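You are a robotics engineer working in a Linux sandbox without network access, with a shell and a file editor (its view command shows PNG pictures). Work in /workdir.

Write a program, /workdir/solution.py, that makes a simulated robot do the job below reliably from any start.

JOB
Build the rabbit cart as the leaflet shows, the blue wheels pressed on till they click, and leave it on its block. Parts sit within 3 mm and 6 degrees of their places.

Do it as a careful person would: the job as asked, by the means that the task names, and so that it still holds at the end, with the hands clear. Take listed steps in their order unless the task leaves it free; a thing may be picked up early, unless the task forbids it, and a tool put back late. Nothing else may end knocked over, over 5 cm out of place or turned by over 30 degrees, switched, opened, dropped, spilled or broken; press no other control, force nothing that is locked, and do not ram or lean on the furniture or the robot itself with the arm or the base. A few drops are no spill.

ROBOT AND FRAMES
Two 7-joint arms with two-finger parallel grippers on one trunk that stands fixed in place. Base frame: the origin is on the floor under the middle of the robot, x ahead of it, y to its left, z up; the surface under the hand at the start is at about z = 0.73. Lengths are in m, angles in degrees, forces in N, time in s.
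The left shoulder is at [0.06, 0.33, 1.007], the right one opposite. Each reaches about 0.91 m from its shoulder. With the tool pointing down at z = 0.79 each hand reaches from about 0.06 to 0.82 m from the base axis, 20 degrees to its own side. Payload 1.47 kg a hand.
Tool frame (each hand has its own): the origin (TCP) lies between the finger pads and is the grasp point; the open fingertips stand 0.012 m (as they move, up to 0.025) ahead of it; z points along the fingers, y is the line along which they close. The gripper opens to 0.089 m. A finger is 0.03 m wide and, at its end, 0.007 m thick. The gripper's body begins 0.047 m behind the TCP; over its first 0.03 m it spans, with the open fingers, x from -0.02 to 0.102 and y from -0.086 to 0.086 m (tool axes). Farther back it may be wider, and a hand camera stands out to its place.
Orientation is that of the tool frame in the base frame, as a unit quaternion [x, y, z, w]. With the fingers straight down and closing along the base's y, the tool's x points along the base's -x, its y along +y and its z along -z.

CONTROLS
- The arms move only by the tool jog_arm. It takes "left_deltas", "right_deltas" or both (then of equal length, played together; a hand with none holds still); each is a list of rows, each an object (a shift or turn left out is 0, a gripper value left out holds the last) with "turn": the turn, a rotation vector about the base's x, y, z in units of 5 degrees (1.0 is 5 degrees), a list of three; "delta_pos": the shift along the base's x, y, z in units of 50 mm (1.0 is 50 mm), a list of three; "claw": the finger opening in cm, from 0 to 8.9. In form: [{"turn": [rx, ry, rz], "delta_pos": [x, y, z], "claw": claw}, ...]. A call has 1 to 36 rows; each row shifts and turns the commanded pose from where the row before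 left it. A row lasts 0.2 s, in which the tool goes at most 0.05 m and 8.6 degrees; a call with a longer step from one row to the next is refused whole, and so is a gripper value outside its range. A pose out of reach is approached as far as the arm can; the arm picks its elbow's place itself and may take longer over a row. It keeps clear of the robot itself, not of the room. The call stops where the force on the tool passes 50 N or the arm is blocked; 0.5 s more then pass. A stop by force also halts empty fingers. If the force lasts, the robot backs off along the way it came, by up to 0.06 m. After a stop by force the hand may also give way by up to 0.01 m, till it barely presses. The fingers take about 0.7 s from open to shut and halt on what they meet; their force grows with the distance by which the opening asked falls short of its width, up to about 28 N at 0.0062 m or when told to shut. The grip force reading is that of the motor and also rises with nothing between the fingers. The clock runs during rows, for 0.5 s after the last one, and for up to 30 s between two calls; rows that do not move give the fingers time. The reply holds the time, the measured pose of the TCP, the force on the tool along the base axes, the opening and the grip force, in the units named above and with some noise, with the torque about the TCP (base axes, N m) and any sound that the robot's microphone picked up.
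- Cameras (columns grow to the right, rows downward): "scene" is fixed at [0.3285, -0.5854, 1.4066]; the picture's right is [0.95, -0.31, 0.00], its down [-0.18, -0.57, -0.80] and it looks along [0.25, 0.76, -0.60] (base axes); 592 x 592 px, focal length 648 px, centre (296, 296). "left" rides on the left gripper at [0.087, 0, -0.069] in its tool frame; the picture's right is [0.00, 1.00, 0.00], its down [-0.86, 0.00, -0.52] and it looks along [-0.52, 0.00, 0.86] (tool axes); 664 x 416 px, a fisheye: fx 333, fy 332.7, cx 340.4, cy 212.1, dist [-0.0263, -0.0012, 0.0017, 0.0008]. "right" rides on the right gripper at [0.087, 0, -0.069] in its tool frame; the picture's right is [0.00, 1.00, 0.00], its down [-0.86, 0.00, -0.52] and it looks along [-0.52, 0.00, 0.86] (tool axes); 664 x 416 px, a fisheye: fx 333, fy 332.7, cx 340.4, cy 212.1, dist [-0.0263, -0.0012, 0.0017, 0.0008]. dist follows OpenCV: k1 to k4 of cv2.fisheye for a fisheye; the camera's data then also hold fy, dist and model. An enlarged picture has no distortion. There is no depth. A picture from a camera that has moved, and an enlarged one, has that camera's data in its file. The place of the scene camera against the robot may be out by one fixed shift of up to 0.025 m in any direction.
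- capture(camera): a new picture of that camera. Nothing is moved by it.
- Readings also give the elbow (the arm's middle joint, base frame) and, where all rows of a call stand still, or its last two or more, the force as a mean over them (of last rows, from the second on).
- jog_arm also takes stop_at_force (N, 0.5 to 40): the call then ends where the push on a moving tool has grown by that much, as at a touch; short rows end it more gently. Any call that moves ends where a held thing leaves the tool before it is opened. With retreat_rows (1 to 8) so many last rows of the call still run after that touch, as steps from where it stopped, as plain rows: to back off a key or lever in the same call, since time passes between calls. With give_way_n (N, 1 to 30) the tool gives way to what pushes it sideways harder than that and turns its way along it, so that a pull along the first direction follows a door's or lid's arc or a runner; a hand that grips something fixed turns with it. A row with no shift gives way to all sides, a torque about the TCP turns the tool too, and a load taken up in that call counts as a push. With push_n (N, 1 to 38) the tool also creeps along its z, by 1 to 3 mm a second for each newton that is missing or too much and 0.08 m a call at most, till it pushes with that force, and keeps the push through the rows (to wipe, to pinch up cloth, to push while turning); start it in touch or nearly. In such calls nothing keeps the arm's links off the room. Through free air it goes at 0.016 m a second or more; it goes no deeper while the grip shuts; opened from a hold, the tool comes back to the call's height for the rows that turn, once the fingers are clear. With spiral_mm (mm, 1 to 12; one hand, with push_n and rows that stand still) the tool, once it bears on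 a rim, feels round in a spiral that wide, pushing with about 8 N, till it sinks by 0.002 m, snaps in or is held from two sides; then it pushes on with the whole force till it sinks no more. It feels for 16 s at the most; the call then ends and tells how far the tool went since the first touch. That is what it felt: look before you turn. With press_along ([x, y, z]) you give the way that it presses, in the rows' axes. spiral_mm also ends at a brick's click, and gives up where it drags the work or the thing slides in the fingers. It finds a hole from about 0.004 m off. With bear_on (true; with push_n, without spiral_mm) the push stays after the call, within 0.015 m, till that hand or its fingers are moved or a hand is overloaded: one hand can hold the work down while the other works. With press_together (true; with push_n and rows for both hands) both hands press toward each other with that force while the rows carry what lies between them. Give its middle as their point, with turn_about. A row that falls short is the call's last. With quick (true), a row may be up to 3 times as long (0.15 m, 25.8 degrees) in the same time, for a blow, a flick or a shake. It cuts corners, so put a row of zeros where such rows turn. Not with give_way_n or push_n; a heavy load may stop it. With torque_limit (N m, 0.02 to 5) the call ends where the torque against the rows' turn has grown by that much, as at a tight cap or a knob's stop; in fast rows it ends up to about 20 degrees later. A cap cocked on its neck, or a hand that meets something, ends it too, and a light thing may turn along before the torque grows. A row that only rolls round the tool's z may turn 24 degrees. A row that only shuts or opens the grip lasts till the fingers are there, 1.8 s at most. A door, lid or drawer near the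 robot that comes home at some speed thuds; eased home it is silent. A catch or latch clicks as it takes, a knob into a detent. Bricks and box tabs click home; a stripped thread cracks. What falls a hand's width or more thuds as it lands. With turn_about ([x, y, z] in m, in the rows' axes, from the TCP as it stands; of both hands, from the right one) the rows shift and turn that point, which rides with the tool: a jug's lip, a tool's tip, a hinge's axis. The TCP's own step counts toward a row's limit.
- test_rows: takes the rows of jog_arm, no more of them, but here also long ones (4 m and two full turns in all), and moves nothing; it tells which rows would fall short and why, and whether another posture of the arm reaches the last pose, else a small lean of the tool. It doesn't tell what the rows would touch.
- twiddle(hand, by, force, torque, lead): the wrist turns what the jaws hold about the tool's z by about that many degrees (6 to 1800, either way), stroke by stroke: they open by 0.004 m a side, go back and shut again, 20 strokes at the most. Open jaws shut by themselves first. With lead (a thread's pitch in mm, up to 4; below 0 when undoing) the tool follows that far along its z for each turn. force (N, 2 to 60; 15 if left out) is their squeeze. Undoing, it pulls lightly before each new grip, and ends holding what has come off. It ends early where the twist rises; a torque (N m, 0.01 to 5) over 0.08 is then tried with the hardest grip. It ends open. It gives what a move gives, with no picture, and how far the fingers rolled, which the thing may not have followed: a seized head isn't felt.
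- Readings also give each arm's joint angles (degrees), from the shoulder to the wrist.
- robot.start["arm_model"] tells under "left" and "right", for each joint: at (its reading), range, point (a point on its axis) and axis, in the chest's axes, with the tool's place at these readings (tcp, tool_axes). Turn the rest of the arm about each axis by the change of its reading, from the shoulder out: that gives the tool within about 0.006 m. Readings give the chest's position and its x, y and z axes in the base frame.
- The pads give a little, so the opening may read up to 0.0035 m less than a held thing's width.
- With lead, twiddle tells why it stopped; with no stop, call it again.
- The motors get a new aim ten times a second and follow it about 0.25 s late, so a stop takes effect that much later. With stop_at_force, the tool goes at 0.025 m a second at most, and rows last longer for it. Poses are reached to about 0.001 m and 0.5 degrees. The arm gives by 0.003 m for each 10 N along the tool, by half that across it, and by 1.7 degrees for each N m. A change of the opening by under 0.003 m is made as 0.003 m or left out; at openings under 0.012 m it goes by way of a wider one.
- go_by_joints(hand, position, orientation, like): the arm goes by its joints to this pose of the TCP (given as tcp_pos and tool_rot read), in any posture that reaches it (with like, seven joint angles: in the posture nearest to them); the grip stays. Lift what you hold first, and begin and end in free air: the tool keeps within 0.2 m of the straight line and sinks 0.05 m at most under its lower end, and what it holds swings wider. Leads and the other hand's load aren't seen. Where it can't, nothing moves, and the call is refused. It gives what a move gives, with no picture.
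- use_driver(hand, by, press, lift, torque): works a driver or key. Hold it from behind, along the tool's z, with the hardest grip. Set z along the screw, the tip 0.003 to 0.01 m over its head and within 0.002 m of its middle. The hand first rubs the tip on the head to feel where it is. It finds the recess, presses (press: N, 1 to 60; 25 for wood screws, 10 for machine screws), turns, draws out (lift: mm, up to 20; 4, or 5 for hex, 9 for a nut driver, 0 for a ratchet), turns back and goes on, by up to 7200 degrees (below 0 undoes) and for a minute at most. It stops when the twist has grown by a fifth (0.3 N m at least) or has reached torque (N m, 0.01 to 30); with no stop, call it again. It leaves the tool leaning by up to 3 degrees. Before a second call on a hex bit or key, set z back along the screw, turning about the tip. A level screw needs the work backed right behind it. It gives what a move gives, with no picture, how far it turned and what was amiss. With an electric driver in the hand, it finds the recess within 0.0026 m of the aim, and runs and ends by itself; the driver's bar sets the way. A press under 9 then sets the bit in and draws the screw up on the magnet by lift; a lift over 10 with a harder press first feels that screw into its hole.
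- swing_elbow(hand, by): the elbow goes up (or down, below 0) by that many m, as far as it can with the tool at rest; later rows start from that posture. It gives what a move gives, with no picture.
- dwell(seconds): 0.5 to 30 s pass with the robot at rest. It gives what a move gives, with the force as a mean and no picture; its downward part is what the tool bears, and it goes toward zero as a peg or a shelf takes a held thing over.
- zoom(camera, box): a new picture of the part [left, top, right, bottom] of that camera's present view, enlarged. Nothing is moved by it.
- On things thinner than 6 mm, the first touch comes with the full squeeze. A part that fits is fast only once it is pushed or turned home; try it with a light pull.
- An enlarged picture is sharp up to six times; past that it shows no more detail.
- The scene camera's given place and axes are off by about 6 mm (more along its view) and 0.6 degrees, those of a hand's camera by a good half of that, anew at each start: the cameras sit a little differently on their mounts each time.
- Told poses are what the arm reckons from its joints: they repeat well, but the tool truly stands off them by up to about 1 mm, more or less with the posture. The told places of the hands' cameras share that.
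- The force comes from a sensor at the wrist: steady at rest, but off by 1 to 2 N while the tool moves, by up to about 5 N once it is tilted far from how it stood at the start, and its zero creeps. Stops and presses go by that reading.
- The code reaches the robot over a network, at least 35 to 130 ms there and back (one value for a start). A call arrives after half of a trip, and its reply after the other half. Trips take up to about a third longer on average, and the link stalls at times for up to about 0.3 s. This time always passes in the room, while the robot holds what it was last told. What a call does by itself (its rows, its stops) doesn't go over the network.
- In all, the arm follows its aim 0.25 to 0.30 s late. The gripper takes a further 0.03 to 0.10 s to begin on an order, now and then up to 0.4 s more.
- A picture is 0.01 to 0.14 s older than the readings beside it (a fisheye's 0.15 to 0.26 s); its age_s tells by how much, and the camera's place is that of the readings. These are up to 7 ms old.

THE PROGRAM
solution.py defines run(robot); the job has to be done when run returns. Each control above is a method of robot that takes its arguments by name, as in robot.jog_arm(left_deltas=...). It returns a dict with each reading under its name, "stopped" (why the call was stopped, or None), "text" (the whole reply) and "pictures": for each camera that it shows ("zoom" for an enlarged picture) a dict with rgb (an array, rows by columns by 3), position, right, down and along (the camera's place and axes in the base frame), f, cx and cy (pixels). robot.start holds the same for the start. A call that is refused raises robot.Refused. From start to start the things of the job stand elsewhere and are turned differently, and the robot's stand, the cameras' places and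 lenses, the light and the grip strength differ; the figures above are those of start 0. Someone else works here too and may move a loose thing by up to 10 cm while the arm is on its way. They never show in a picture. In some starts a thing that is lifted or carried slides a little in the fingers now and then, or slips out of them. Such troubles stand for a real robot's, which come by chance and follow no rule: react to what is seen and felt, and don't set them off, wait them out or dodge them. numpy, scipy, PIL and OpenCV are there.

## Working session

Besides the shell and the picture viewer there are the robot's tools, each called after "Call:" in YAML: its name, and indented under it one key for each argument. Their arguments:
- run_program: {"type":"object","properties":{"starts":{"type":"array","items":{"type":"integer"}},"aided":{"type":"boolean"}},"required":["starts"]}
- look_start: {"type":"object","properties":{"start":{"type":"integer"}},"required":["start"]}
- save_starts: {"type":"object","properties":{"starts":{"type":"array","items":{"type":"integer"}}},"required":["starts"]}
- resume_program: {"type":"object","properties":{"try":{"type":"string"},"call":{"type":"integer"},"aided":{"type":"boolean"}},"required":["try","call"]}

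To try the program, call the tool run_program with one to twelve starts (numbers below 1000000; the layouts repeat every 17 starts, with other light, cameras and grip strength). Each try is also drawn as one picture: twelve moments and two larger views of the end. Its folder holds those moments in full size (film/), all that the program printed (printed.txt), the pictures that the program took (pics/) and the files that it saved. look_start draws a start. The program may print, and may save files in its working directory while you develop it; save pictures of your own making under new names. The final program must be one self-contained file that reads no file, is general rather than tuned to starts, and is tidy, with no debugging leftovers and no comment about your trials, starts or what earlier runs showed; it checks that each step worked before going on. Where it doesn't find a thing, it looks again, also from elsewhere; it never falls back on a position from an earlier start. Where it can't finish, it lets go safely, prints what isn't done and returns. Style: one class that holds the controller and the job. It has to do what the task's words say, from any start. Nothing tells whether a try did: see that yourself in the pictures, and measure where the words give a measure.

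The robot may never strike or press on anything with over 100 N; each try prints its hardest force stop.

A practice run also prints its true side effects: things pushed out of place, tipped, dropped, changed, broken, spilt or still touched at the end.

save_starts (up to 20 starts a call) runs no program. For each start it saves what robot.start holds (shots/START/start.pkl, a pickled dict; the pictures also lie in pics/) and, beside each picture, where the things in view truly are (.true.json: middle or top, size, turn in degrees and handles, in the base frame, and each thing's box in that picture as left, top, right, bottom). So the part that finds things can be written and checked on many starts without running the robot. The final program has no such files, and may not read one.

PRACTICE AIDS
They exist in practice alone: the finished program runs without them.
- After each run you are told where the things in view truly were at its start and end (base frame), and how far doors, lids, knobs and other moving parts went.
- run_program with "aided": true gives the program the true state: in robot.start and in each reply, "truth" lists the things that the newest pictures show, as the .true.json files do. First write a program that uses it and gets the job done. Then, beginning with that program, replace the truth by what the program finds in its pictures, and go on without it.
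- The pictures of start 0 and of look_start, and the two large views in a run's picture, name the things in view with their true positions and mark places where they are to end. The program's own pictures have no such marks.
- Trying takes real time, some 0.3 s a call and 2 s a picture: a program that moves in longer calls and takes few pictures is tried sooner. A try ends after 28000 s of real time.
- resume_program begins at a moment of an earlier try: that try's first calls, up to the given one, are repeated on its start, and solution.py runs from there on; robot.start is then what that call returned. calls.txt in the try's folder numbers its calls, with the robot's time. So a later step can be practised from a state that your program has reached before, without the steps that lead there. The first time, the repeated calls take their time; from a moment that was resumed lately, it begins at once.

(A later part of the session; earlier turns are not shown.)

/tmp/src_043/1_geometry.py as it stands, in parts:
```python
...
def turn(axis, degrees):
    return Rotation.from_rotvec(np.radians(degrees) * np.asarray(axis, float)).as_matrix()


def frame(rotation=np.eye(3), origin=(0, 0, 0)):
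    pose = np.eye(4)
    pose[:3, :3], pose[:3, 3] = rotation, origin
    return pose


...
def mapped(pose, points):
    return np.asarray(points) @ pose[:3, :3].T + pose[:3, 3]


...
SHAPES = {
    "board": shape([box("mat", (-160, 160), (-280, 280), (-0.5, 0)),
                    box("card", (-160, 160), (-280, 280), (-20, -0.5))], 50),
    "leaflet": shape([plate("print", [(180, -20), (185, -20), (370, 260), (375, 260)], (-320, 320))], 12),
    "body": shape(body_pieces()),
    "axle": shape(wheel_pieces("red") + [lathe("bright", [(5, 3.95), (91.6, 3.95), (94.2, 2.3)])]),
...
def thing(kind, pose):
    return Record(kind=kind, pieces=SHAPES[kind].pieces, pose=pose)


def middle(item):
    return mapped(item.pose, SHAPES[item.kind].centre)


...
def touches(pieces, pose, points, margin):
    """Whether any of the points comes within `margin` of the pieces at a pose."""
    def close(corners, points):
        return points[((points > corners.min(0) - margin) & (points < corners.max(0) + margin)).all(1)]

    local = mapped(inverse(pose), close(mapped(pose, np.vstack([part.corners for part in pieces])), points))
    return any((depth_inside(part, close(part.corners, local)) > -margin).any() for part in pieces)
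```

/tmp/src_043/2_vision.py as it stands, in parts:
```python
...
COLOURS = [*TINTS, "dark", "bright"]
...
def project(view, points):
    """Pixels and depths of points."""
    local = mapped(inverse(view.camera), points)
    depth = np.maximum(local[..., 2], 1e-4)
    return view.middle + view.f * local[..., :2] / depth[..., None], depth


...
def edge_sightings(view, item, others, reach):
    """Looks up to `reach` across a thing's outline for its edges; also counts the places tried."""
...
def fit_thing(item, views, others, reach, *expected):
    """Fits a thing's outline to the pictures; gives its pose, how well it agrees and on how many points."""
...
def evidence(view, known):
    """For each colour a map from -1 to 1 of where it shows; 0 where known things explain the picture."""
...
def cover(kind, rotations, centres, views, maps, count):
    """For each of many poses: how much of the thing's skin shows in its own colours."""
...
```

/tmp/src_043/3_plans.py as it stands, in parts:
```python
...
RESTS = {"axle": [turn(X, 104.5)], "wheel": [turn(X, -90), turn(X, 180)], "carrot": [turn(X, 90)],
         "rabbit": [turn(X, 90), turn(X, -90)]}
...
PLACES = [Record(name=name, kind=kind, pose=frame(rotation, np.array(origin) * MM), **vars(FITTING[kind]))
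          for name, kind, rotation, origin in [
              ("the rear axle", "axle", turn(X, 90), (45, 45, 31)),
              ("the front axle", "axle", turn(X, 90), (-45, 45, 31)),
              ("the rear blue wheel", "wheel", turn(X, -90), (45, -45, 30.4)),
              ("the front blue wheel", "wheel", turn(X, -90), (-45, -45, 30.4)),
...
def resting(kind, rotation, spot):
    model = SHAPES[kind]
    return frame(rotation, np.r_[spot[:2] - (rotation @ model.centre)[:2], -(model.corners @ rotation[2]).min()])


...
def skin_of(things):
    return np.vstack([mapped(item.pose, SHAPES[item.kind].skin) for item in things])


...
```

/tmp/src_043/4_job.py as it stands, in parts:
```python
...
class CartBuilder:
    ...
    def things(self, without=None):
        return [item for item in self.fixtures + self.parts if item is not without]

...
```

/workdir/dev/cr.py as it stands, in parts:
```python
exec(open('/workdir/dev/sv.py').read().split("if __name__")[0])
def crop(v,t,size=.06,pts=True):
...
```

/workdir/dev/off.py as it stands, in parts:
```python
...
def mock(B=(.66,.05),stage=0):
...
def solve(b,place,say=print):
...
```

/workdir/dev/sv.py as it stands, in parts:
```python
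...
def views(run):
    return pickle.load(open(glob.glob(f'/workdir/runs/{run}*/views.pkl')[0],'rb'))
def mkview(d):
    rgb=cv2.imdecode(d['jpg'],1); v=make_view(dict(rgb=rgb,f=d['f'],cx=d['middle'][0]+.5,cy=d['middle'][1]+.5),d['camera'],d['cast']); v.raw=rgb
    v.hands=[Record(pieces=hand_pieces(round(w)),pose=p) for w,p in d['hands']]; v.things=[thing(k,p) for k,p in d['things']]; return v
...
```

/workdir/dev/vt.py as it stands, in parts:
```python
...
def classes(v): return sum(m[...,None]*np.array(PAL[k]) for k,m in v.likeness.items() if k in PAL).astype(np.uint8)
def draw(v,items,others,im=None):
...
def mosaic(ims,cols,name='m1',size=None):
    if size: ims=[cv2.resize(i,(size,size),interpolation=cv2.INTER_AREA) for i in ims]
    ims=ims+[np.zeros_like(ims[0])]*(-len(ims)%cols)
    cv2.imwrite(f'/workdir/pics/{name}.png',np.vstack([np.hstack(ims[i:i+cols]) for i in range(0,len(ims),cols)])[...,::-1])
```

```bash
cd /workdir; cat mk.sh; cat dev/wrap.py; cat dev/off.py; cat dev/x2.py; cat dev/drop.py; cat dev/ev.sh; cat dev/sv.py; ls runs | tail -30
```

```text
#!/bin/bash
# mk.sh          -> final solution.py ; mk.sh dev [extra.py] -> with logging wrapper
cd /workdir
cat src/*.py > solution.py
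if [ "$1" = dev ]; then cat dev/wrap.py $2 >> solution.py; fi
python -c "import solution" && rm -f log.txt


# ================= development wrapper (not part of the final program)
import pickle, time, traceback, copy
np.set_printoptions(precision=1, suppress=True, linewidth=220)
LOG = open('log.txt', 'w'); DEPTH = [0]; B = [None]; VIEWS = []
def L(*a): print('%6.1f' % B[0].state['clock'] + ' ' * DEPTH[0], *a, file=LOG, flush=True)
def short(a):
    if isinstance(a, Record): return getattr(a, 'name', None) or getattr(a, 'kind', None) or ('plan %s %s cost %.1f' % (a.part.kind, a.grasp.key, a.cost) + ' pad %s tool %s %s -> %s' % (inverse(a.grasp.pose)[:3, 3] * 1000, a.tool[:3, 3] * 1000, hl(a.tool), hl(a.last)) if hasattr(a, 'grasp') else 'rec')
    if isinstance(a, np.ndarray) and a.shape == (4, 4): return '%s%s' % (a[:3, 3] * 1000, hl(a))
    if isinstance(a, np.ndarray): return str(a * 1000) if a.ndim == 1 else 'M'
    if isinstance(a, list) and a and isinstance(a[0], Record): return '%dviews' % len(a)
    if isinstance(a, float): return '%.3g' % a
    if isinstance(a, dict): return 'dict'
    return str(a)
def hl(p):
    l, h = heading_of(p, 0); return '(h%.0f l%.0f,%.0f)' % (h, *np.degrees(l[:2]))
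def trace(name, after=None, enter=True):
    f = getattr(CartBuilder, name)
    def g(self, *a, **k):
        if enter: L(name, *map(short, a))
        DEPTH[0] += 1; t0 = time.process_time()
        try: r = f(self, *a, **k)
        except RuntimeError as e: L('!!', name, e); raise
        finally: DEPTH[0] -= 1
        if after: L('=' + name, *after(self, r, *a), '%.1fs' % (time.process_time() - t0))
        return r
    setattr(CartBuilder, name, g)
def ps(p): return '%s %s z%s x%s' % (p.kind, p.pose[:3, 3] * 1000, np.degrees(p.pose[:3, 2]), np.degrees(p.pose[:3, 0]) if p.kind not in ROUND else '')
def err(s, h, g): return 'e', (s.tool(h) - g)[:3, 3] * 1000, turn_between(g, s.tool(h)), 'F', s.force(h), 'STOP' if s.state['stopped'] else ''
for n in 'set_up feel_for_slot fit_part mount_wheel choose pick lift insert let_go set_down put_aside touch_cap park make_safe'.split(): trace(n)
trace('travel', lambda s, r, h, g: (h, short(g), *err(s, h, g)), False)
trace('feel', lambda s, r, h, g, *a: (r, *err(s, h, g)), False)
trace('settle', lambda s, r, h, g, *a: err(s, h, g), False)
trace("claw", lambda s, r, h, *w: (h, w[-1], s.width(h)), False)
for n in ('direct_plan', 'detour_plan'): trace(n, lambda s, r, *a: (r and r.hand, short(r), 'goal', r and ps(thing(r.part.kind, r.goal))), False)
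_wo = way_out
def way_out(*a):
    r = _wo(*a)
    if r.any(): L('WAYOUT', r * 1000)
    return r
trace('find_board', lambda s, r, h: (h, r, inverse(s.to_board[h])[:3, 3] * 1000, turn_between(s.to_board[h], np.eye(4))[2].round(2)), False)
trace('calibrate', lambda s, r, h: (h, inverse(s.to_board[h])[:3, 3] * 1000, turn_between(s.to_board[h], np.eye(4))[2].round(2), 'mount', (s.mount[h] @ s.lens[h].camera - s.lens[h].camera)[:3, 3] * 1000), False)
trace('survey', lambda s, r: ['\n        ' + ps(p) for p in s.parts], False)
trace('line_up', lambda s, r, pl, *a: (a[1], {k: round(float(v), 2) for k, v in vars(offset_from(s.held.part, s.target(pl))).items()}), False)
trace('watch_entry', lambda s, r, pl, h: ({k: round(float(v), 2) for k, v in vars(offset_from(s.held.part, s.target(pl))).items()}, 'grip', s.held.grip[:3, 3] * 1000, np.degrees(s.held.grip[:3, 2]), ps(s.body)), False)
trace('press', lambda s, r, *a: (r,))
_fit = fit_thing; INS = [0]
def fit_thing(item, views, others, reach, *a):
    r = _fit(item, views, others, reach, *a)
    if not INS[0]: L('fit', getattr(item, 'kind', 'fingers'), 'agree %.2f/%d' % r[1:], 'd', (r[0] - item.pose)[:3, 3] * 1000, turn_between(item.pose, r[0]))
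    return r
_search = search
def search(kind, views, known, near=None):
    INS[0] = 1; t0 = time.process_time(); r = _search(kind, views, known, near); INS[0] = 0
    L('search', kind, 'near' if near is not None else '', None if r is None else ps(thing(kind, r)), '%.1fs' % (time.process_time() - t0)); return r
_look = CartBuilder.look
def look(self, hand, *a):
    t = self.to_board[hand]; v = _look(self, hand, *a)
    L('look#%d' % len(VIEWS), hand, 'f%d' % v.f, 'located' if v.located else 'UNLOCATED', (self.to_board[hand] - t)[:3, 3] * 1000)
    VIEWS.append(dict(jpg=cv2.imencode('.png', v.raw)[1], f=v.f, middle=v.middle, camera=v.camera, cast=v.cast, hands=[(self.width(h), self.tool(h)) for h in HANDS], things=[(t.kind, t.pose) for t in self.things()], hand=hand))
    return v
CartBuilder.look = look
_mv = make_view
def make_view(picture, *a):
    v = _mv(picture, *a); v.raw = picture['rgb']; return v
_call = CartBuilder.call; NCALL = [0]
LIMIT = [2400]; T0 = time.time()
def call(self, control, **k):
    if time.time() - T0 > LIMIT[0]: raise TimeoutError('dev limit')
    r = _call(self, control, **k)
    if r.get('heard'): L('HEARD', r['heard'])
    if r['stopped']: L('stopped:', r['stopped'][:90])
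    if 'left_deltas' in k and 'right_deltas' in k: L('both', *[x for h in HANDS for x in (self.tool(h)[:3, 3] * 1000, self.force(h))])
    return r
CartBuilder.call = call
_reaches = CartBuilder.reaches
def reaches(self, hand, pose):
    if time.time() - T0 > LIMIT[0]: raise TimeoutError('dev limit')
    f = self.robot.test_rows; got = []
    self.robot = Record(test_rows=lambda **k: (got.append(f(**k)), got[-1])[1], real=self.robot)
    try: r = _reaches(self, hand, pose)
    finally: self.robot = self.robot.real
    if not r: L('unreachable', short(pose))
    return r
CartBuilder.reaches = reaches
_init = CartBuilder.__init__
def init(self, robot): _init(self, robot); B[0] = self
CartBuilder.__init__ = init
STATES = []
def snap(name):
    f = getattr(CartBuilder, name)
    def g(self, *a):
        d = {k: v for k, v in vars(self).items() if k not in ('robot', 'state', 'fixtures', 'parts', 'body', 'held')}
        d.update(fixtures=[(t.kind, t.pose) for t in self.fixtures], parts=[(t.kind, t.pose) for t in self.parts], state={k: v for k, v in self.state.items() if k not in ('pictures', 'truth')})
        STATES.append((name, self.state['clock'], copy.deepcopy(d))); pickle.dump(STATES, open('states.pkl', 'wb'))
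        return f(self, *a)
    setattr(CartBuilder, name, g)
for n in ('survey', 'fit_part', 'mount_wheel'): snap(n)
def restore(run_name, clock):
    d = min(pickle.load(open('/workdir/runs/%s/states.pkl' % run_name, 'rb')), key=lambda s: abs(s[1] - clock))[2]
    def init(self, robot):
        vars(self).update(d); self.robot = robot; self.held = None; B[0] = self; self.state.update(robot.start)
        self.fixtures = [thing(*t) for t in d['fixtures']]; self.parts = [thing(*t) for t in d['parts']]; self.body = (self.of_kind('body') + [None])[0]
    CartBuilder.__init__ = init; CartBuilder.set_up = lambda self: None
ATTEMPTS = 6
_run = run
def run(robot):
    try: _run(robot)
    except Exception: traceback.print_exc(file=LOG); print(traceback.format_exc()[-600:])
    finally: pickle.dump(VIEWS, open('views.pkl', 'wb')); LOG.close(); print('clock', B[0].state['clock'], 'cpu %.0f' % time.process_time(), 'wall %.0f' % (time.time() - T0), 'looks', len(VIEWS), 'MB', __import__('resource').getrusage(0).ru_maxrss // 1024)
exec(open('/workdir/dev/vt.py').read())
import importlib.util
def hl(p):
    l, h = heading_of(p, 0); return '(h%.0f l%.0f,%.0f)' % (h, *np.degrees(l[:2]))
def show(a): return 'None' if a is None else '%s %s %s cost %.1f' % (a.hand, a.part.kind, a.grasp.key, a.cost) + ' pad %s tool %s %s -> %s' % (np.round(inverse(a.grasp.pose)[:3, 3] * 1000), np.round(a.tool[:3, 3] * 1000), hl(a.tool), hl(a.last)) + ' goal %s z%s' % (np.round(a.goal[:3,3]*1000), np.round(a.goal[:3,2],1))
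ST=pickle.load(open('/workdir/shots/0/start.pkl','rb'))
def rig(b):
    b.nreach=0
    def reaches(hand,pose): b.nreach+=1; return True
    b.reaches=reaches; return b
def mock(B=(.66,.05),stage=0):
    b=CartBuilder(Record(start=ST)); T,F=layout()
    for t in T:
        if t.kind in('axle','wheel'): t.pose[2,3]=.0255
    b.parts=T; b.fixtures+=F[1:]; b.body=T[0]; b.block=T[0].pose.copy()
    b.to_board={h:frame(origin=-np.array([B[0]-.045,B[1],.75])) for h in HANDS}
    for k,place in zip((1,2,4,3,None,5,7,6),PLACES[:stage]):
        if k: T[k].pose=b.body.pose@place.pose
    return rig(b)
def restored(run,clock):
    d=min(pickle.load(open('/workdir/runs/%s/states.pkl'%run,'rb')),key=lambda s:abs(s[1]-clock)+.01*(s[0]=='survey'))[2]
    b=CartBuilder(Record(start=ST)); vars(b).update(d); b.held=None
    b.fixtures=[thing(*t) for t in d['fixtures']]; b.parts=[thing(*t) for t in d['parts']]; b.body=b.of_kind('body')[0]
    return rig(b)
def solve(b,place,say=print):
    parts=b.candidates(place)
    for k in range(4):
        t0=time.time(); b.nreach=0; p=b.direct_plan(place,parts); direct=p is not None
        p=p or next(filter(None,(b.detour_plan(place,q) for q in parts)),None)
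        out=None if p is None else np.round(1000*way_out(p.part,b.things(p.part),p.tool,p.grasp.width))
        say('  ','direct' if direct else 'detour',show(p),'out',out,'%.1fs'%(time.time()-t0),b.nreach)
        if p is None: return None
        if direct: return p
        p.part.pose=p.goal
if __name__=='__main__':
  for B in ((.66,.05),(.76,0),(.56,-.1)):
    b=mock(B); print(B)
    for place in PLACES:
        if place.kind=='body': continue
        p=solve(b,place); p.part.pose=b.body.pose@place.pose
restore('034_start35', 393.3)
# ---- simulated drops
DROPS = {}; ARM = [None]; SEEN = Counter(); KINDS = [('axle', 'wheel', 'rabbit', 'carrot')]
_insert = CartBuilder.insert
def insert(self, place, hands):
    if not DROPS:
        rng = np.random.default_rng(int(self.robot.start.get('pictures', {}).get('left', {'rgb': np.zeros(1)})['rgb'].sum()))
        for k in KINDS[0]: DROPS[k] = (0 if k == 'rabbit' else int(rng.integers(2)), rng.random())
        L('DROPS', DROPS)
    nth, share = DROPS.get(place.kind, (-1, 0))
    ARM[0] = [share, 0] if SEEN[place.kind] == nth else None
    SEEN[place.kind] += 1
    try: return _insert(self, place, hands)
    finally: ARM[0] = None
CartBuilder.insert = insert
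_rows = CartBuilder.rows
def rows(self, hand, waypoints, step, degrees):
    r = _rows(self, hand, waypoints, step, degrees)
    if ARM[0] and self.held and self.held.hand == hand and step < .1:
        share, n = ARM[0]; ARM[0][1] += 1
        if n == (0 if share < .15 else 1):
            k = len(r) - 1 if n == 0 else int((share - .15) / .85 * len(r))
            r += [{}, {}, {}]; r[k] = dict(r[k], claw=(self.held.width + 7) / 10); r[k + 3] = dict(r[k + 3], claw=0)
            L('DROP', self.held.part.kind, k, len(r)); ARM[0] = None
    return r
CartBuilder.rows = rows
FAILS = Counter()
def guard(name):
    f = getattr(CartBuilder, name)
    def g(self, place):
        FAILS[place.name] += 1
        return f(self, place)
    setattr(CartBuilder, name, g)
guard('fit_part'); guard('mount_wheel')
_undone = CartBuilder.undone
def undone(self):
    u = _undone(self); skip = [p for p in u if FAILS[p.name] >= 4 or p.kind not in KINDS[0] + ('body',)]
    return [p for p in u if not any(p is q for q in skip) and not (p.kind in ('wheel', 'body') and any(q.kind in ('axle', 'wheel') for q in skip))]
CartBuilder.undone = undone
ATTEMPTS = 14; LIMIT[0] = 4500
#!/bin/bash
# events of a run
grep -E "search|^ *[0-9.]+ {1,2}!!|HEARD|[0-9] fit_part|[0-9] mount_wheel|WAYOUT|detour_plan|direct_plan|DROP |feel_for_slot|set_down" /workdir/runs/$1/log.txt | tail -n +${2:-9} | sed -E 's/ +/ /g; s/\[ /[/g; s/plan (axle|wheel|rabbit|carrot) plan/plan/; s/ [0-9.]+s$//' | cut -c1-210 | awk '{k=$0; sub(/^ *[0-9.]+ /,"",k)} k!=p{print} {p=k}'
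"""sv.py run n n n ... : draws logged views with the known things' outlines"""
exec(open('/workdir/dev/vt.py').read())
import glob
def views(run):
    return pickle.load(open(glob.glob(f'/workdir/runs/{run}*/views.pkl')[0],'rb'))
def mkview(d):
    rgb=cv2.imdecode(d['jpg'],1); v=make_view(dict(rgb=rgb,f=d['f'],cx=d['middle'][0]+.5,cy=d['middle'][1]+.5),d['camera'],d['cast']); v.raw=rgb
    v.hands=[Record(pieces=hand_pieces(round(w)),pose=p) for w,p in d['hands']]; v.things=[thing(k,p) for k,p in d['things']]; return v
if __name__=='__main__':
    D=views(sys.argv[1]); ims=[]
    for n in sys.argv[2:]:
        raw=n.endswith('r'); n=int(n.rstrip('r')); v=mkview(D[n])
        after=[thing(k,p) for k,p in D[min(n+1,len(D)-1) if n>=0 else n]['things']]
        im=v.raw.copy() if raw else draw(v,[t for t in v.things if t.kind in MARKS],v.things)
        cv2.putText(im,str(n),(5,25),0,.8,(255,255,0),2); ims.append(im)
    mosaic(ims,min(3,len(ims)) if len(ims)<7 else 4,size=None if len(ims)<3 else 560 if len(ims)<7 else 440)
038_start64
038_start66
039_start10
039_start14
039_start2
039_start4
039_start5
039_start9
040_start103
040_start107
040_start109
040_start111
040_start113
040_start114
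040_start116
040_start118
040_start121
040_start61
041_start113
042_start113
043_start122
043_start123
043_start124
043_start125
043_start126
043_start127
043_start128
043_start129
043_start130
043_start131
```

```bash
cd /workdir; cat dev/vt.py | head -60; cat dev/rnd.py; dev/ev.sh 043_start131 20 | tail -40; dev/ev.sh 043_start130 20 | tail -20; nproc
```

```text
import pickle,time,sys
exec(''.join(open(f'/workdir/src/{n}').read() for n in ('1_geometry.py','2_vision.py','3_plans.py','4_job.py')))
np.set_printoptions(precision=2,suppress=True,linewidth=220)
def layout(B0=(.045,0)):
    b=np.array([*B0,0]); T=[thing('body',frame(origin=b))]
    for k,p,R in [('axle',(-.15,.249,.0257),turn(X,90)),('axle',(-.15,.104,.0257),turn(X,90)),('wheel',(-.15,-.061,.0257),turn(X,-90)),('wheel',(-.15,-.126,.0257),turn(X,-90)),('rabbit',(-.15,-.195,0),np.eye(3)),('carrot',(-.06,-.24,0),np.eye(3)),('carrot',(.015,-.24,0),np.eye(3))]:
        T.append(thing(k,frame(R,b+p)))
    F=[thing('board',np.eye(4))]+[thing(t.kind+' holder',frame(origin=t.pose[:3,3]*[1,1,0])) for t in T]
    return T,F
def load(run,B=None,quiet=True):
    log=pickle.load(open(f'/workdir/runs/{run}/log.pkl','rb'))
    if log[-1]['tag']=='B': B=log.pop()['B']
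    W=frame(origin=-np.array([B[0]-.045,B[1],.75])); V={}; E={}
    for e in log:
        h=e['cam']
        if h=='scene' or e['pic'].get('model'): continue
        tools={k:W@frame(Rotation.from_quat(e['read'][k+'_tool_rot']).as_matrix(),e['read'][k+'_tcp_pos']) for k in HANDS}
        told=W@camera_of(e['pic']); T=tools[h]
        v=make_view(e['pic'],T@E.get(h,np.eye(4))@inverse(T)@told,np.zeros(2)); v.raw=e['pic']['rgb']; v.tool=T; v.width=e['read'][h+'_width']; v.hand=h
        v.hands=[Record(pieces=hand_pieces(round(e['read'][k+'_width']*1000)),pose=tools[k]) for k in HANDS]
        t0=time.time()
        if h not in E and e['pic']['f']<300: fit_camera(v,lambda v,r:edge_sightings(v,thing('board',np.eye(4)),[],r),[.015,.008,.004,.002],.005,.5)
        a=fit_camera(v,grid_sightings,[.004,.002,.001] if h in E or e['pic']['f']<300 else [.009,.004,.002,.001],.002 if h in E else .005,.3)
        if a: E[h]=inverse(T)@v.camera@inverse(told)@T
        D=inverse(T)@v.camera@inverse(told)@T
        if not quiet: print('%-8s'%e['tag'],'cast',v.cast,a,'dt',1000*T[:3,:3].T@(v.camera-told)[:3,3],'dr',turn_between(np.eye(4),D),'%.2fs'%(time.time()-t0))
        v.ok=a; V[e['tag']]=v
    return V
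PAL={'mat':(0,90,70),'green':(0,255,0),'red':(255,0,0),'orange':(255,140,0),'blue':(0,60,255),'card':(170,130,70),'yellow':(255,255,0),'grey':(128,128,128)}
def classes(v): return sum(m[...,None]*np.array(PAL[k]) for k,m in v.likeness.items() if k in PAL).astype(np.uint8)
def draw(v,items,others,im=None):
    im=np.clip(v.rgb,0,255).astype(np.uint8) if im is None else im
    for it in items:
        o=[x for x in others if x is not it]
        P=outline(v,it,o)[0]; seen,_=edge_sightings(v,it,o,.0007)
        good=seen[abs((seen[:,:3]*seen[:,3:6]).sum(1)-seen[:,6])<2*seen[:,7]+.00015,:3]
        for Q,c in ((P,(255,255,255)),(good,(255,0,255))):
            for u in project(v,Q)[0]: cv2.circle(im,(int(u[0]*16),int(u[1]*16)),18,c,-1,cv2.LINE_AA,4)
    return im
def mosaic(ims,cols,name='m1',size=None):
    if size: ims=[cv2.resize(i,(size,size),interpolation=cv2.INTER_AREA) for i in ims]
    ims=ims+[np.zeros_like(ims[0])]*(-len(ims)%cols)
    cv2.imwrite(f'/workdir/pics/{name}.png',np.vstack([np.hstack(ims[i:i+cols]) for i in range(0,len(ims),cols)])[...,::-1])
__name__='x'
exec(open('/workdir/dev/off.py').read())
kinds=sys.argv[1].split(','); N=int(sys.argv[2]); rng=np.random.default_rng(int(sys.argv[3]))
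LAY=[(.66,.05),(.66,-.1),(.76,0),(.71,.05),(.66,0),(.56,-.05),(.56,-.1),(.61,0),(.61,.05)]
R={'axle':[turn(X,104.5)]*3+[np.eye(3)],'wheel':[turn(X,-90),turn(X,-90),np.eye(3),turn(X,180)],'carrot':[turn(X,90)],'rabbit':[turn(X,90),turn(X,-90)]}
for kind in kinds:
  ok=0
  for n in range(N):
    stage=rng.choice([i for i,p in enumerate(PLACES) if p.kind==kind]); B=LAY[rng.integers(len(LAY))]; b=mock(B,stage); place=PLACES[stage]
    part=b.parts[(1,2,4,3,None,5,7,6)[stage]]; a=middle(part); z=mapped(before(b.seat(place),place,place.stages[0]),SHAPES[kind].centre)
    while True:
        spot=a+(z-a)*rng.random()+rng.normal(0,.025,3); rot=turn(Z,rng.normal(0,35) if kind in('axle','wheel') else rng.random()*360)@R[kind][rng.integers(len(R[kind]))]
        part.pose=resting(kind,rot,spot); sk=skin_of([part])
        if abs(sk[:,0]).max()<.16 and abs(sk[:,1]).max()<.28 and not any(touches(i.pieces,i.pose,sk,0) for i in b.things(part)[1:]): break
    p0=part.pose; out=[]; t0=time.time(); b.candidates=lambda pl:[part]
    r=solve(b,place,lambda *a:out.append(' '.join(map(str,a)))); ok+=r is not None
    print(kind,B,stage,np.round(p0[:3,3]*1000),np.round(p0[:3,2],1),'ny %.0f'%p0[2,1],'OK' if r else 'FAIL',len(out),' | '.join(' '.join(o.split()[:8]).replace(kind,'') for o in out),'%.0fs'%(time.time()-t0),flush=True)
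  print(kind,ok,'/',N)
 320.8 =direct_plan right plan rabbit (0, -1, 200) cost 0.3 pad [-17.7 0. 57.5] tool [-107.9 -194.8 59.8] (h-0 l0,-20) -> (h-0 l0,-20) goal rabbit [15.2 -0.1 49.9] z[-0. -0.1 57.3] x[57.3 0. 0. ]
 352.8 !! fit_part the right hand met something on its way
 352.8 set_down [-11. -149.7 0. ](h34 l-172,-51)
 361.0 !! set_down the right hand met something on its way
 395.4 search rabbit rabbit [-34. -148.5 19.5] z[-56.1 0.6 11.6] x[11.6 -0.1 56.1]
 395.4 fit_part the rabbit
 395.4 =direct_plan None None goal None
 395.4 =detour_plan right plan rabbit (0, -1, 100) cost 0.2 pad [43.3 0. 22.3] tool [-76.6 -148. 43.1] (h-1 l0,2) -> (h-1 l0,2) goal rabbit [35.3 -150.5 20.1] z[-56.1 0.6 11.6] x[11.6 -0.1 56.1]
 434.1 set_down [35.3 -150.5 20.1](h179 l1,102)
 453.5 =direct_plan None None goal None
 453.5 =detour_plan right plan rabbit (0, -1, 100) cost 0.2 pad [43.3 0. 22.3] tool [-6.8 -149.3 45. ] (h-1 l-0,1) -> (h-1 l-0,1) goal rabbit [65.3 -120.7 20.3] z[-56.2 0.9 11.3] x[11.3 0.3 56.2]
 483.2 set_down [65.3 -120.7 20.3](h179 l2,101)
 502.1 =direct_plan None None goal None
 502.1 =detour_plan right plan rabbit (0, -1, 100) cost 0.2 pad [43.3 0. 22.3] tool [23.6 -119.4 46.2] (h-1 l-1,1) -> (h-1 l-1,1) goal rabbit [35.4 -151.1 20.3] z[-56.2 1.3 11.2] x[11.2 0.4 56.2]
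 534.1 set_down [35.4 -151.1 20.3](h178 l2,101)
 553.3 =direct_plan None None goal None
 553.3 =detour_plan right plan rabbit (0, -1, 100) cost 0.2 pad [43.3 0. 22.3] tool [-6.1 -149.9 46.9] (h-2 l-0,2) -> (h-2 l-0,2) goal rabbit [65.2 -121.3 19.9] z[-56. 1.6 12. ] x[12. 0.1 56. ]
 582.9 set_down [65.2 -121.3 19.9](h178 l3,102)
 584.6 !! set_down the rabbit slipped out of the fingers
 584.6 !! fit_part the rabbit slipped out of the fingers
 607.4 search rabbit rabbit [65.9 -118.6 19.6] z[-56.1 1. 11.6] x[11.6 -0.2 56.1]
 607.4 fit_part the rabbit
 607.4 =direct_plan None None goal None
 607.4 =detour_plan right plan rabbit (0, -1, 100) cost 0.1 pad [43.3 0. 22.3] tool [23.3 -117.9 43.1] (h-1 l0,2) -> (h-1 l0,2) goal rabbit [35.3 -150.8 20.1] z[-56.1 1. 11.6] x[11.6 -0.2 56.1]
 644.5 set_down [35.3 -150.8 20.1](h179 l2,102)
 647.4 !! set_down the rabbit slipped out of the fingers
 647.4 !! fit_part the rabbit slipped out of the fingers
 670.5 search rabbit rabbit [45.2 -173.4 3.1] z[-56.2 -11. -0.3] x[11. -56.2 -0.2]
 670.5 fit_part the rabbit
 670.5 =direct_plan None None goal None
 670.5 =detour_plan right plan rabbit (2, 1, 120) cost 10.6 pad [-7.6 0. 27.8] tool [37.8 -175. 30.8] (h11 l6,-30) -> (h0 l-0,-30) goal rabbit [36.4 120.9 2.6] z[-57.3 0. 0. ] x[-0. -57.3 0. ]
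 723.7 set_down [36.4 120.9 2.6](h-90 l0,90)
 750.7 =direct_plan left plan rabbit (1, 1, 130) cost 15.1 pad [47.7 21.5 76. ] tool [-50.7 127.6 30.1] (h10 l8,-39) -> (h95 l-50,7) goal rabbit [15.4 -0. 49.8] z[-0. -0. 57.3] x[57.3 -0. 0. ]
 809.5 fit_part the first carrot
 809.5 =direct_plan right plan carrot (0, 1, 200) cost 1.0 pad [-17. 0. 56.] tool [58.6 -242.4 58.1] (h60 l17,-10) -> (h60 l17,-10) goal carrot [83.2 14.9 47.9] z[-0. -0. 57.3] x
 850.9 fit_part the second carrot
 850.9 =direct_plan right plan carrot (0, 1, 210) cost 1.5 pad [-23. 0. 58.8] tool [-19.5 -248. 62. ] (h60 l26,-15) -> (h60 l26,-15) goal carrot [83.2 -15.1 47.8] z[0. 0.1 57.3] x
 348.6 =direct_plan right plan rabbit (0, -1, 200) cost 0.3 pad [-17.7 0. 57.5] tool [-107.9 -194.8 59.7] (h-0 l0,-20) -> (h-1 l-0,-20) goal rabbit [15.3 0.5 49.9] z[0. -0.1 57.3] x[57.3 -0.6 -0. ]
 370.1 !! fit_part the rabbit slipped out of the fingers
 398.4 search rabbit None
 444.8 fit_part the rabbit
 444.8 !! fit_part no rabbit is in sight
 481.4 search rabbit None
 526.0 fit_part the rabbit
 526.0 !! fit_part no rabbit is in sight
 562.3 search rabbit None
 606.4 fit_part the rabbit
 606.4 !! fit_part no rabbit is in sight
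 634.4 search rabbit None
 678.1 fit_part the rabbit
 678.1 !! fit_part no rabbit is in sight
2
```

```bash
cd /workdir; python dev/sv.py 043_start130 61r 62r 67r 69r 63r 65r; ls pics/m1.png
```

```text
pics/m1.png
```

View /workdir/pics/m1.png

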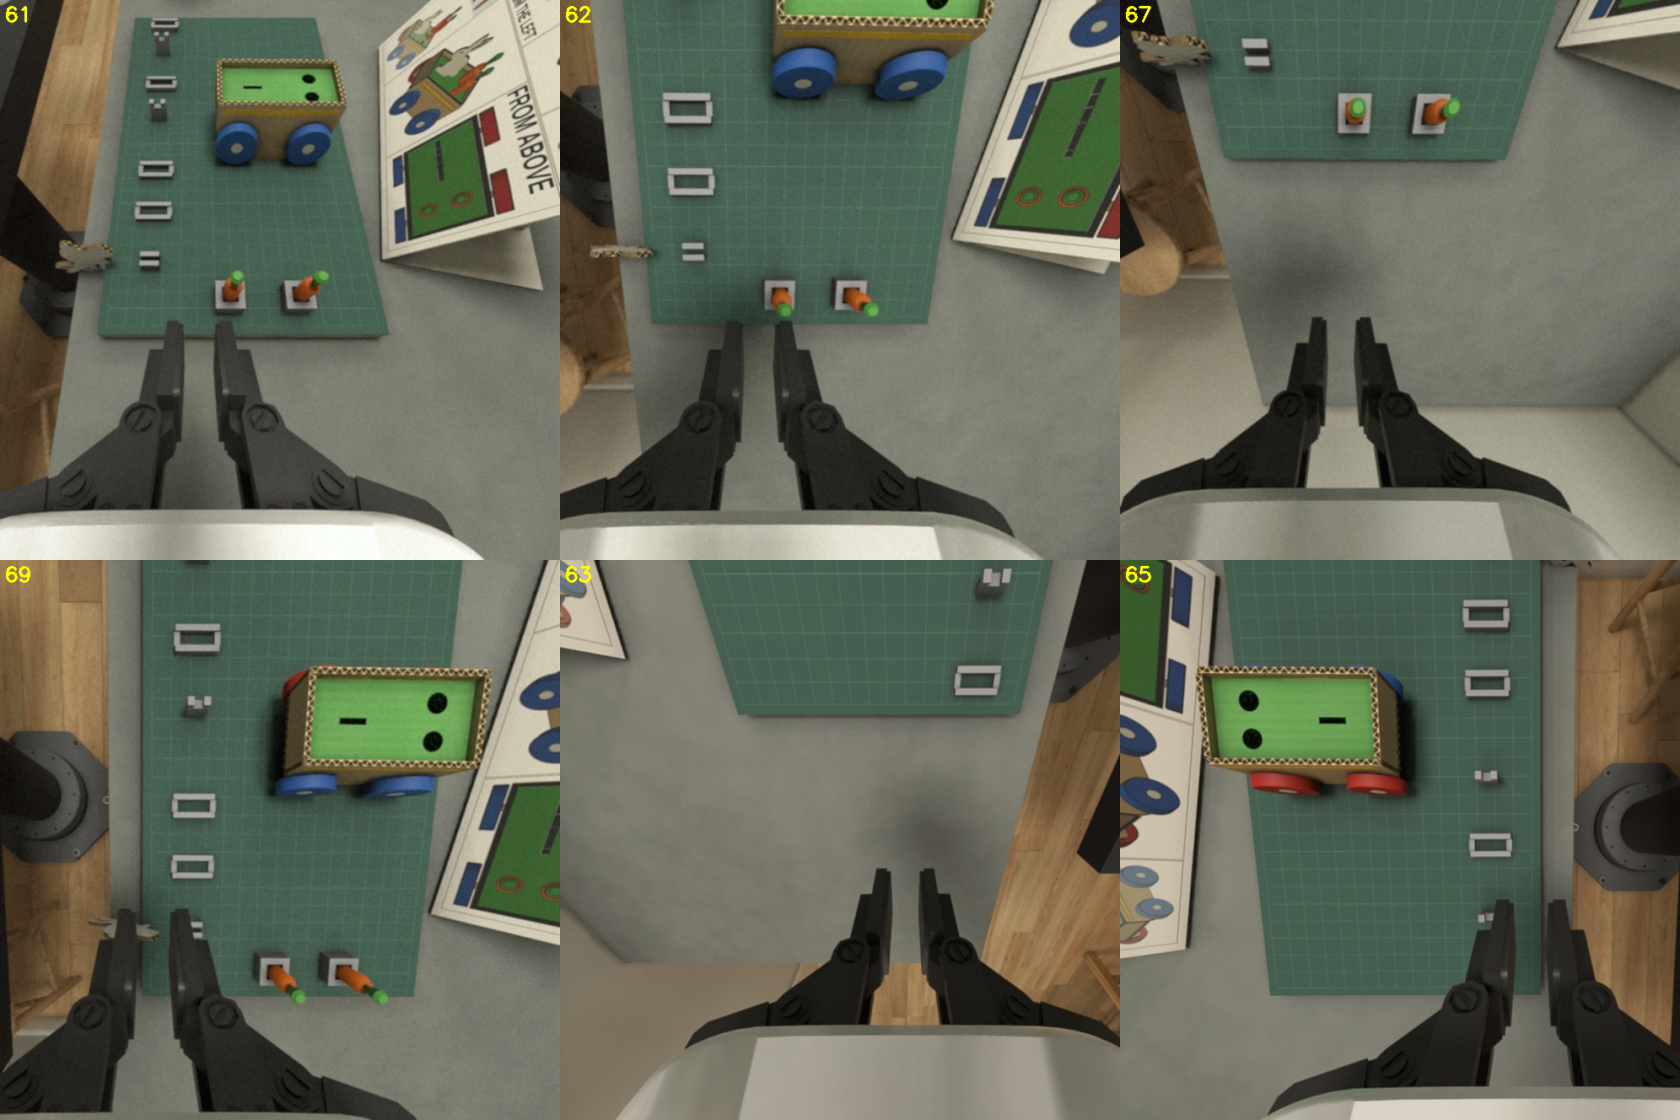

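```bash
cd /workdir; cat > /tmp/t1.py <<'EOF'
__name__='x'
exec(open('/workdir/dev/off.py').read())
RESTS['rabbit'].append(np.eye(3))
for B in ((.66,.05),(.76,0),(.56,-.1),(.71,.05)):
  for spot,yaw in (((-.08,-.15),0),((-.03,-.08),0),((-.13,-.2),0),((-.05,-.12),25)):
    b=mock(B,5); part=b.parts[5]
    part.pose=resting('rabbit',turn(Z,yaw)@turn(Y,-78.3),np.array(spot))
    sk=skin_of([part])
    if any(touches(i.pieces,i.pose,sk,0) for i in b.things(part)[1:]): print('touch'); continue
    print(B,spot,yaw); solve(b,PLACES[5])
EOF
python /tmp/t1.py 2>&1 | cut -c1-230
```

```text
(0.66, 0.05) (-0.08, -0.15) 0
   detour right rabbit (0, -1, 160) cost 2.7 pad [14.  0. 58.] tool [ -91. -150.   39.] (h0 l0,-58) -> (h90 l-20,0) goal [  20. -121.   -0.] z[0. 0. 1.] out [0. 0. 0.] 8.9s 16
   direct right rabbit (0, -1, 200) cost 0.4 pad [-18.   0.  58.] tool [  20. -124.   60.] (h90 l20,-0) -> (h0 l0,-20) goal [15.  0. 50.] z[0. 0. 1.] out [0. 0. 0.] 0.1s 2
(0.66, 0.05) (-0.03, -0.08) 0
   detour right rabbit (0, -1, 160) cost 2.6 pad [14.  0. 58.] tool [-41. -80.  39.] (h0 l0,-58) -> (h90 l-20,0) goal [  20. -121.   -0.] z[0. 0. 1.] out [0. 0. 0.] 7.5s 16
   direct right rabbit (0, -1, 200) cost 0.4 pad [-18.   0.  58.] tool [  20. -124.   60.] (h90 l20,-0) -> (h0 l0,-20) goal [15.  0. 50.] z[0. 0. 1.] out [0. 0. 0.] 0.1s 2
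touch
(0.66, 0.05) (-0.05, -0.12) 25
   detour right rabbit (0, -1, 160) cost 2.6 pad [14.  0. 58.] tool [ -60. -125.   39.] (h25 l25,-53) -> (h90 l-20,0) goal [  20. -121.   -0.] z[0. 0. 1.] out [0. 0. 0.] 7.4s 16
   direct right rabbit (0, -1, 200) cost 0.4 pad [-18.   0.  58.] tool [  20. -124.   60.] (h90 l20,-0) -> (h0 l0,-20) goal [15.  0. 50.] z[0. 0. 1.] out [0. 0. 0.] 0.1s 2
(0.76, 0) (-0.08, -0.15) 0
   detour right rabbit (0, -1, 140) cost 1.8 pad [28.  0. 50.] tool [ -87. -150.   42.] (h0 l0,-38) -> (h-90 l40,-0) goal [ -10. -149.   -0.] z[0. 0. 1.] out [0. 0. 0.] 7.9s 11
   direct right rabbit (0, -1, 200) cost 1.1 pad [-18.   0.  58.] tool [ -10. -146.   60.] (h-90 l-20,0) -> (h0 l0,-20) goal [15.  0. 50.] z[0. 0. 1.] out [0. 0. 0.] 0.1s 2
(0.76, 0) (-0.03, -0.08) 0
   detour right rabbit (0, -1, 140) cost 1.7 pad [28.  0. 50.] tool [-37. -80.  42.] (h0 l0,-38) -> (h-90 l40,-0) goal [ -10. -149.   -0.] z[0. 0. 1.] out [0. 0. 0.] 7.6s 11
   direct right rabbit (0, -1, 200) cost 1.1 pad [-18.   0.  58.] tool [ -10. -146.   60.] (h-90 l-20,0) -> (h0 l0,-20) goal [15.  0. 50.] z[0. 0. 1.] out [0. 0. 0.] 0.1s 2
touch
(0.76, 0) (-0.05, -0.12) 25
   detour right rabbit (0, -1, 140) cost 1.7 pad [28.  0. 50.] tool [ -56. -123.   42.] (h25 l16,-35) -> (h-90 l40,-0) goal [ -10. -149.   -0.] z[0. 0. 1.] out [0. 0. 0.] 7.1s 11
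   direct right rabbit (0, -1, 200) cost 1.1 pad [-18.   0.  58.] tool [ -10. -146.   60.] (h-90 l-20,0) -> (h0 l0,-20) goal [15.  0. 50.] z[0. 0. 1.] out [0. 0. 0.] 0.1s 2
(0.56, -0.1) (-0.08, -0.15) 0
   direct right rabbit (0, -1, 170) cost 5.9 pad [ 6.  0. 60.] tool [ -92. -150.   37.] (h0 l0,-68) -> (h0 l0,10) goal [15.  0. 50.] z[0. 0. 1.] out [0. 0. 0.] 0.1s 2
(0.56, -0.1) (-0.03, -0.08) 0
   direct right rabbit (0, -1, 170) cost 5.8 pad [ 6.  0. 60.] tool [-42. -80.  37.] (h0 l0,-68) -> (h0 l0,10) goal [15.  0. 50.] z[0. 0. 1.] out [0. 0. 0.] 0.1s 2
touch
(0.56, -0.1) (-0.05, -0.12) 25
   direct right rabbit (0, -1, 170) cost 5.8 pad [ 6.  0. 60.] tool [ -61. -125.   37.] (h25 l29,-62) -> (h0 l0,10) goal [15.  0. 50.] z[0. 0. 1.] out [0. 0. 0.] 0.1s 2
(0.71, 0.05) (-0.08, -0.15) 0
   detour right rabbit (0, -1, 160) cost 2.7 pad [18.  0. 58.] tool [ -93. -150.   35.] (h0 l0,-58) -> (h90 l-20,0) goal [ -25. -106.   -0.] z[0. 0. 1.] out [0. 0. 0.] 7.1s 10
   direct right rabbit (0, -1, 200) cost 0.4 pad [-18.   0.  58.] tool [ -25. -109.   60.] (h90 l20,-0) -> (h0 l0,-20) goal [15.  0. 50.] z[0. 0. 1.] out [0. 0. 0.] 0.1s 2
(0.71, 0.05) (-0.03, -0.08) 0
   detour right rabbit (0, -1, 160) cost 2.6 pad [18.  0. 58.] tool [-43. -80.  35.] (h0 l0,-58) -> (h90 l-20,0) goal [ -25. -106.   -0.] z[0. 0. 1.] out [0. 0. 0.] 6.9s 10
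   direct right rabbit (0, -1, 200) cost 0.4 pad [-18.   0.  58.] tool [ -25. -109.   60.] (h90 l20,-0) -> (h0 l0,-20) goal [15.  0. 50.] z[0. 0. 1.] out [0. 0. 0.] 0.1s 2
touch
(0.71, 0.05) (-0.05, -0.12) 25
   detour right rabbit (0, -1, 160) cost 2.6 pad [18.  0. 58.] tool [ -62. -125.   35.] (h25 l25,-53) -> (h90 l-20,0) goal [ -25. -106.   -0.] z[0. 0. 1.] out [0. 0. 0.] 7.2s 10
   direct right rabbit (0, -1, 200) cost 0.4 pad [-18.   0.  58.] tool [ -25. -109.   60.] (h90 l20,-0) -> (h0 l0,-20) goal [15.  0. 50.] z[0. 0. 1.] out [0. 0. 0.] 0.1s 2
```

```bash
cd /workdir; cat > /tmp/t2.py <<'EOF'
__name__='x'
import sys; 
exec(open('/workdir/dev/sv.py').read())
D=views('043_start130'); V={n:mkview(D[n]) for n in range(59,71)}
known=[t for t in V[69].things if t.kind!='rabbit']
model=SHAPES['rabbit']
best=[]
for ang in (-80,-90,-100,-110,-120):
    R=turn(Y,ang); c=np.array([-.185,-.194,.013])
    for off in ((0,0,0),(0,0,.006),(-.006,0,0),(.006,0,0)):
        pose=frame(R,c+off-R@np.array([.003,0,.046]))
        p,a,t=fit_thing(thing('rabbit',pose),list(V.values()),known,.006,.008,15); best.append((a,t,ang,off,p))
best.sort(key=lambda b:-b[0])
for b in best[:5]: print(b[:4],b[4][:3,3]*1000,b[4][:3,2])
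p=best[0][4]; pickle.dump(p,open('/tmp/p130.pkl','wb'))
for n,v in V.items():
    s,t=edge_sightings(v,thing('rabbit',p),known,.0007); e=abs((s[:,:3]*s[:,3:6]).sum(1)-s[:,6])<2*s[:,7]+.00015
    m=evidence(v,known)
    print(n,'tried',t,'found',len(s),'agree',e.sum(),'cover',cover('rabbit',p[None,:3,:3],mapped(p,[model.centre]),[v],[m],2000))
ims=[]
for n in (61,62,67):
    v=V[n]; u=project(v,middle(thing('rabbit',p)))[0].astype(int); x0,y0=max(u[0]-60,0),max(u[1]-60,0)
    m=evidence(v,known)[COLOURS.index('grey')].astype(float)
    for im in (draw(v,[thing('rabbit',p)],known,v.raw.copy()),classes(v),np.uint8(np.dstack([m*127+128]*3))):
        ims.append(cv2.resize(im[y0:y0+120,x0:x0+120],(400,400)))
mosaic(ims,3)
EOF
python /tmp/t2.py
```

```text
(np.float64(0.5781637717121588), 403, -100, (0, 0, 0)) [-145.62 -194.74   37.59] [-0.84  0.02 -0.54]
(np.float64(0.5678391959798995), 398, -120, (0, 0, 0.006)) [-145.6  -194.69   37.69] [-0.84  0.02 -0.54]
(np.float64(0.5675), 400, -110, (0, 0, 0.006)) [-145.61 -194.69   37.68] [-0.84  0.02 -0.54]
(np.float64(0.5664160401002506), 399, -120, (-0.006, 0, 0)) [-145.63 -194.7    37.67] [-0.84  0.02 -0.54]
(np.float64(0.5653266331658291), 398, -110, (0, 0, 0)) [-145.6  -194.69   37.67] [-0.84  0.02 -0.54]
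59 tried 33 found 22 agree 16 cover [0.]
60 tried 0 found 0 agree 0 cover [0.]
61 tried 74 found 61 agree 46 cover [0.01]
62 tried 83 found 57 agree 33 cover [0.02]
63 tried 0 found 0 agree 0 cover [0.]
64 tried 0 found 0 agree 0 cover [0.]
65 tried 0 found 0 agree 0 cover [0.]
66 tried 0 found 0 agree 0 cover [0.]
67 tried 64 found 57 agree 41 cover [0.02]
68 tried 73 found 63 agree 49 cover [0.02]
69 tried 56 found 36 agree 33 cover [0.02]
70 tried 20 found 15 agree 7 cover [0.01]
```

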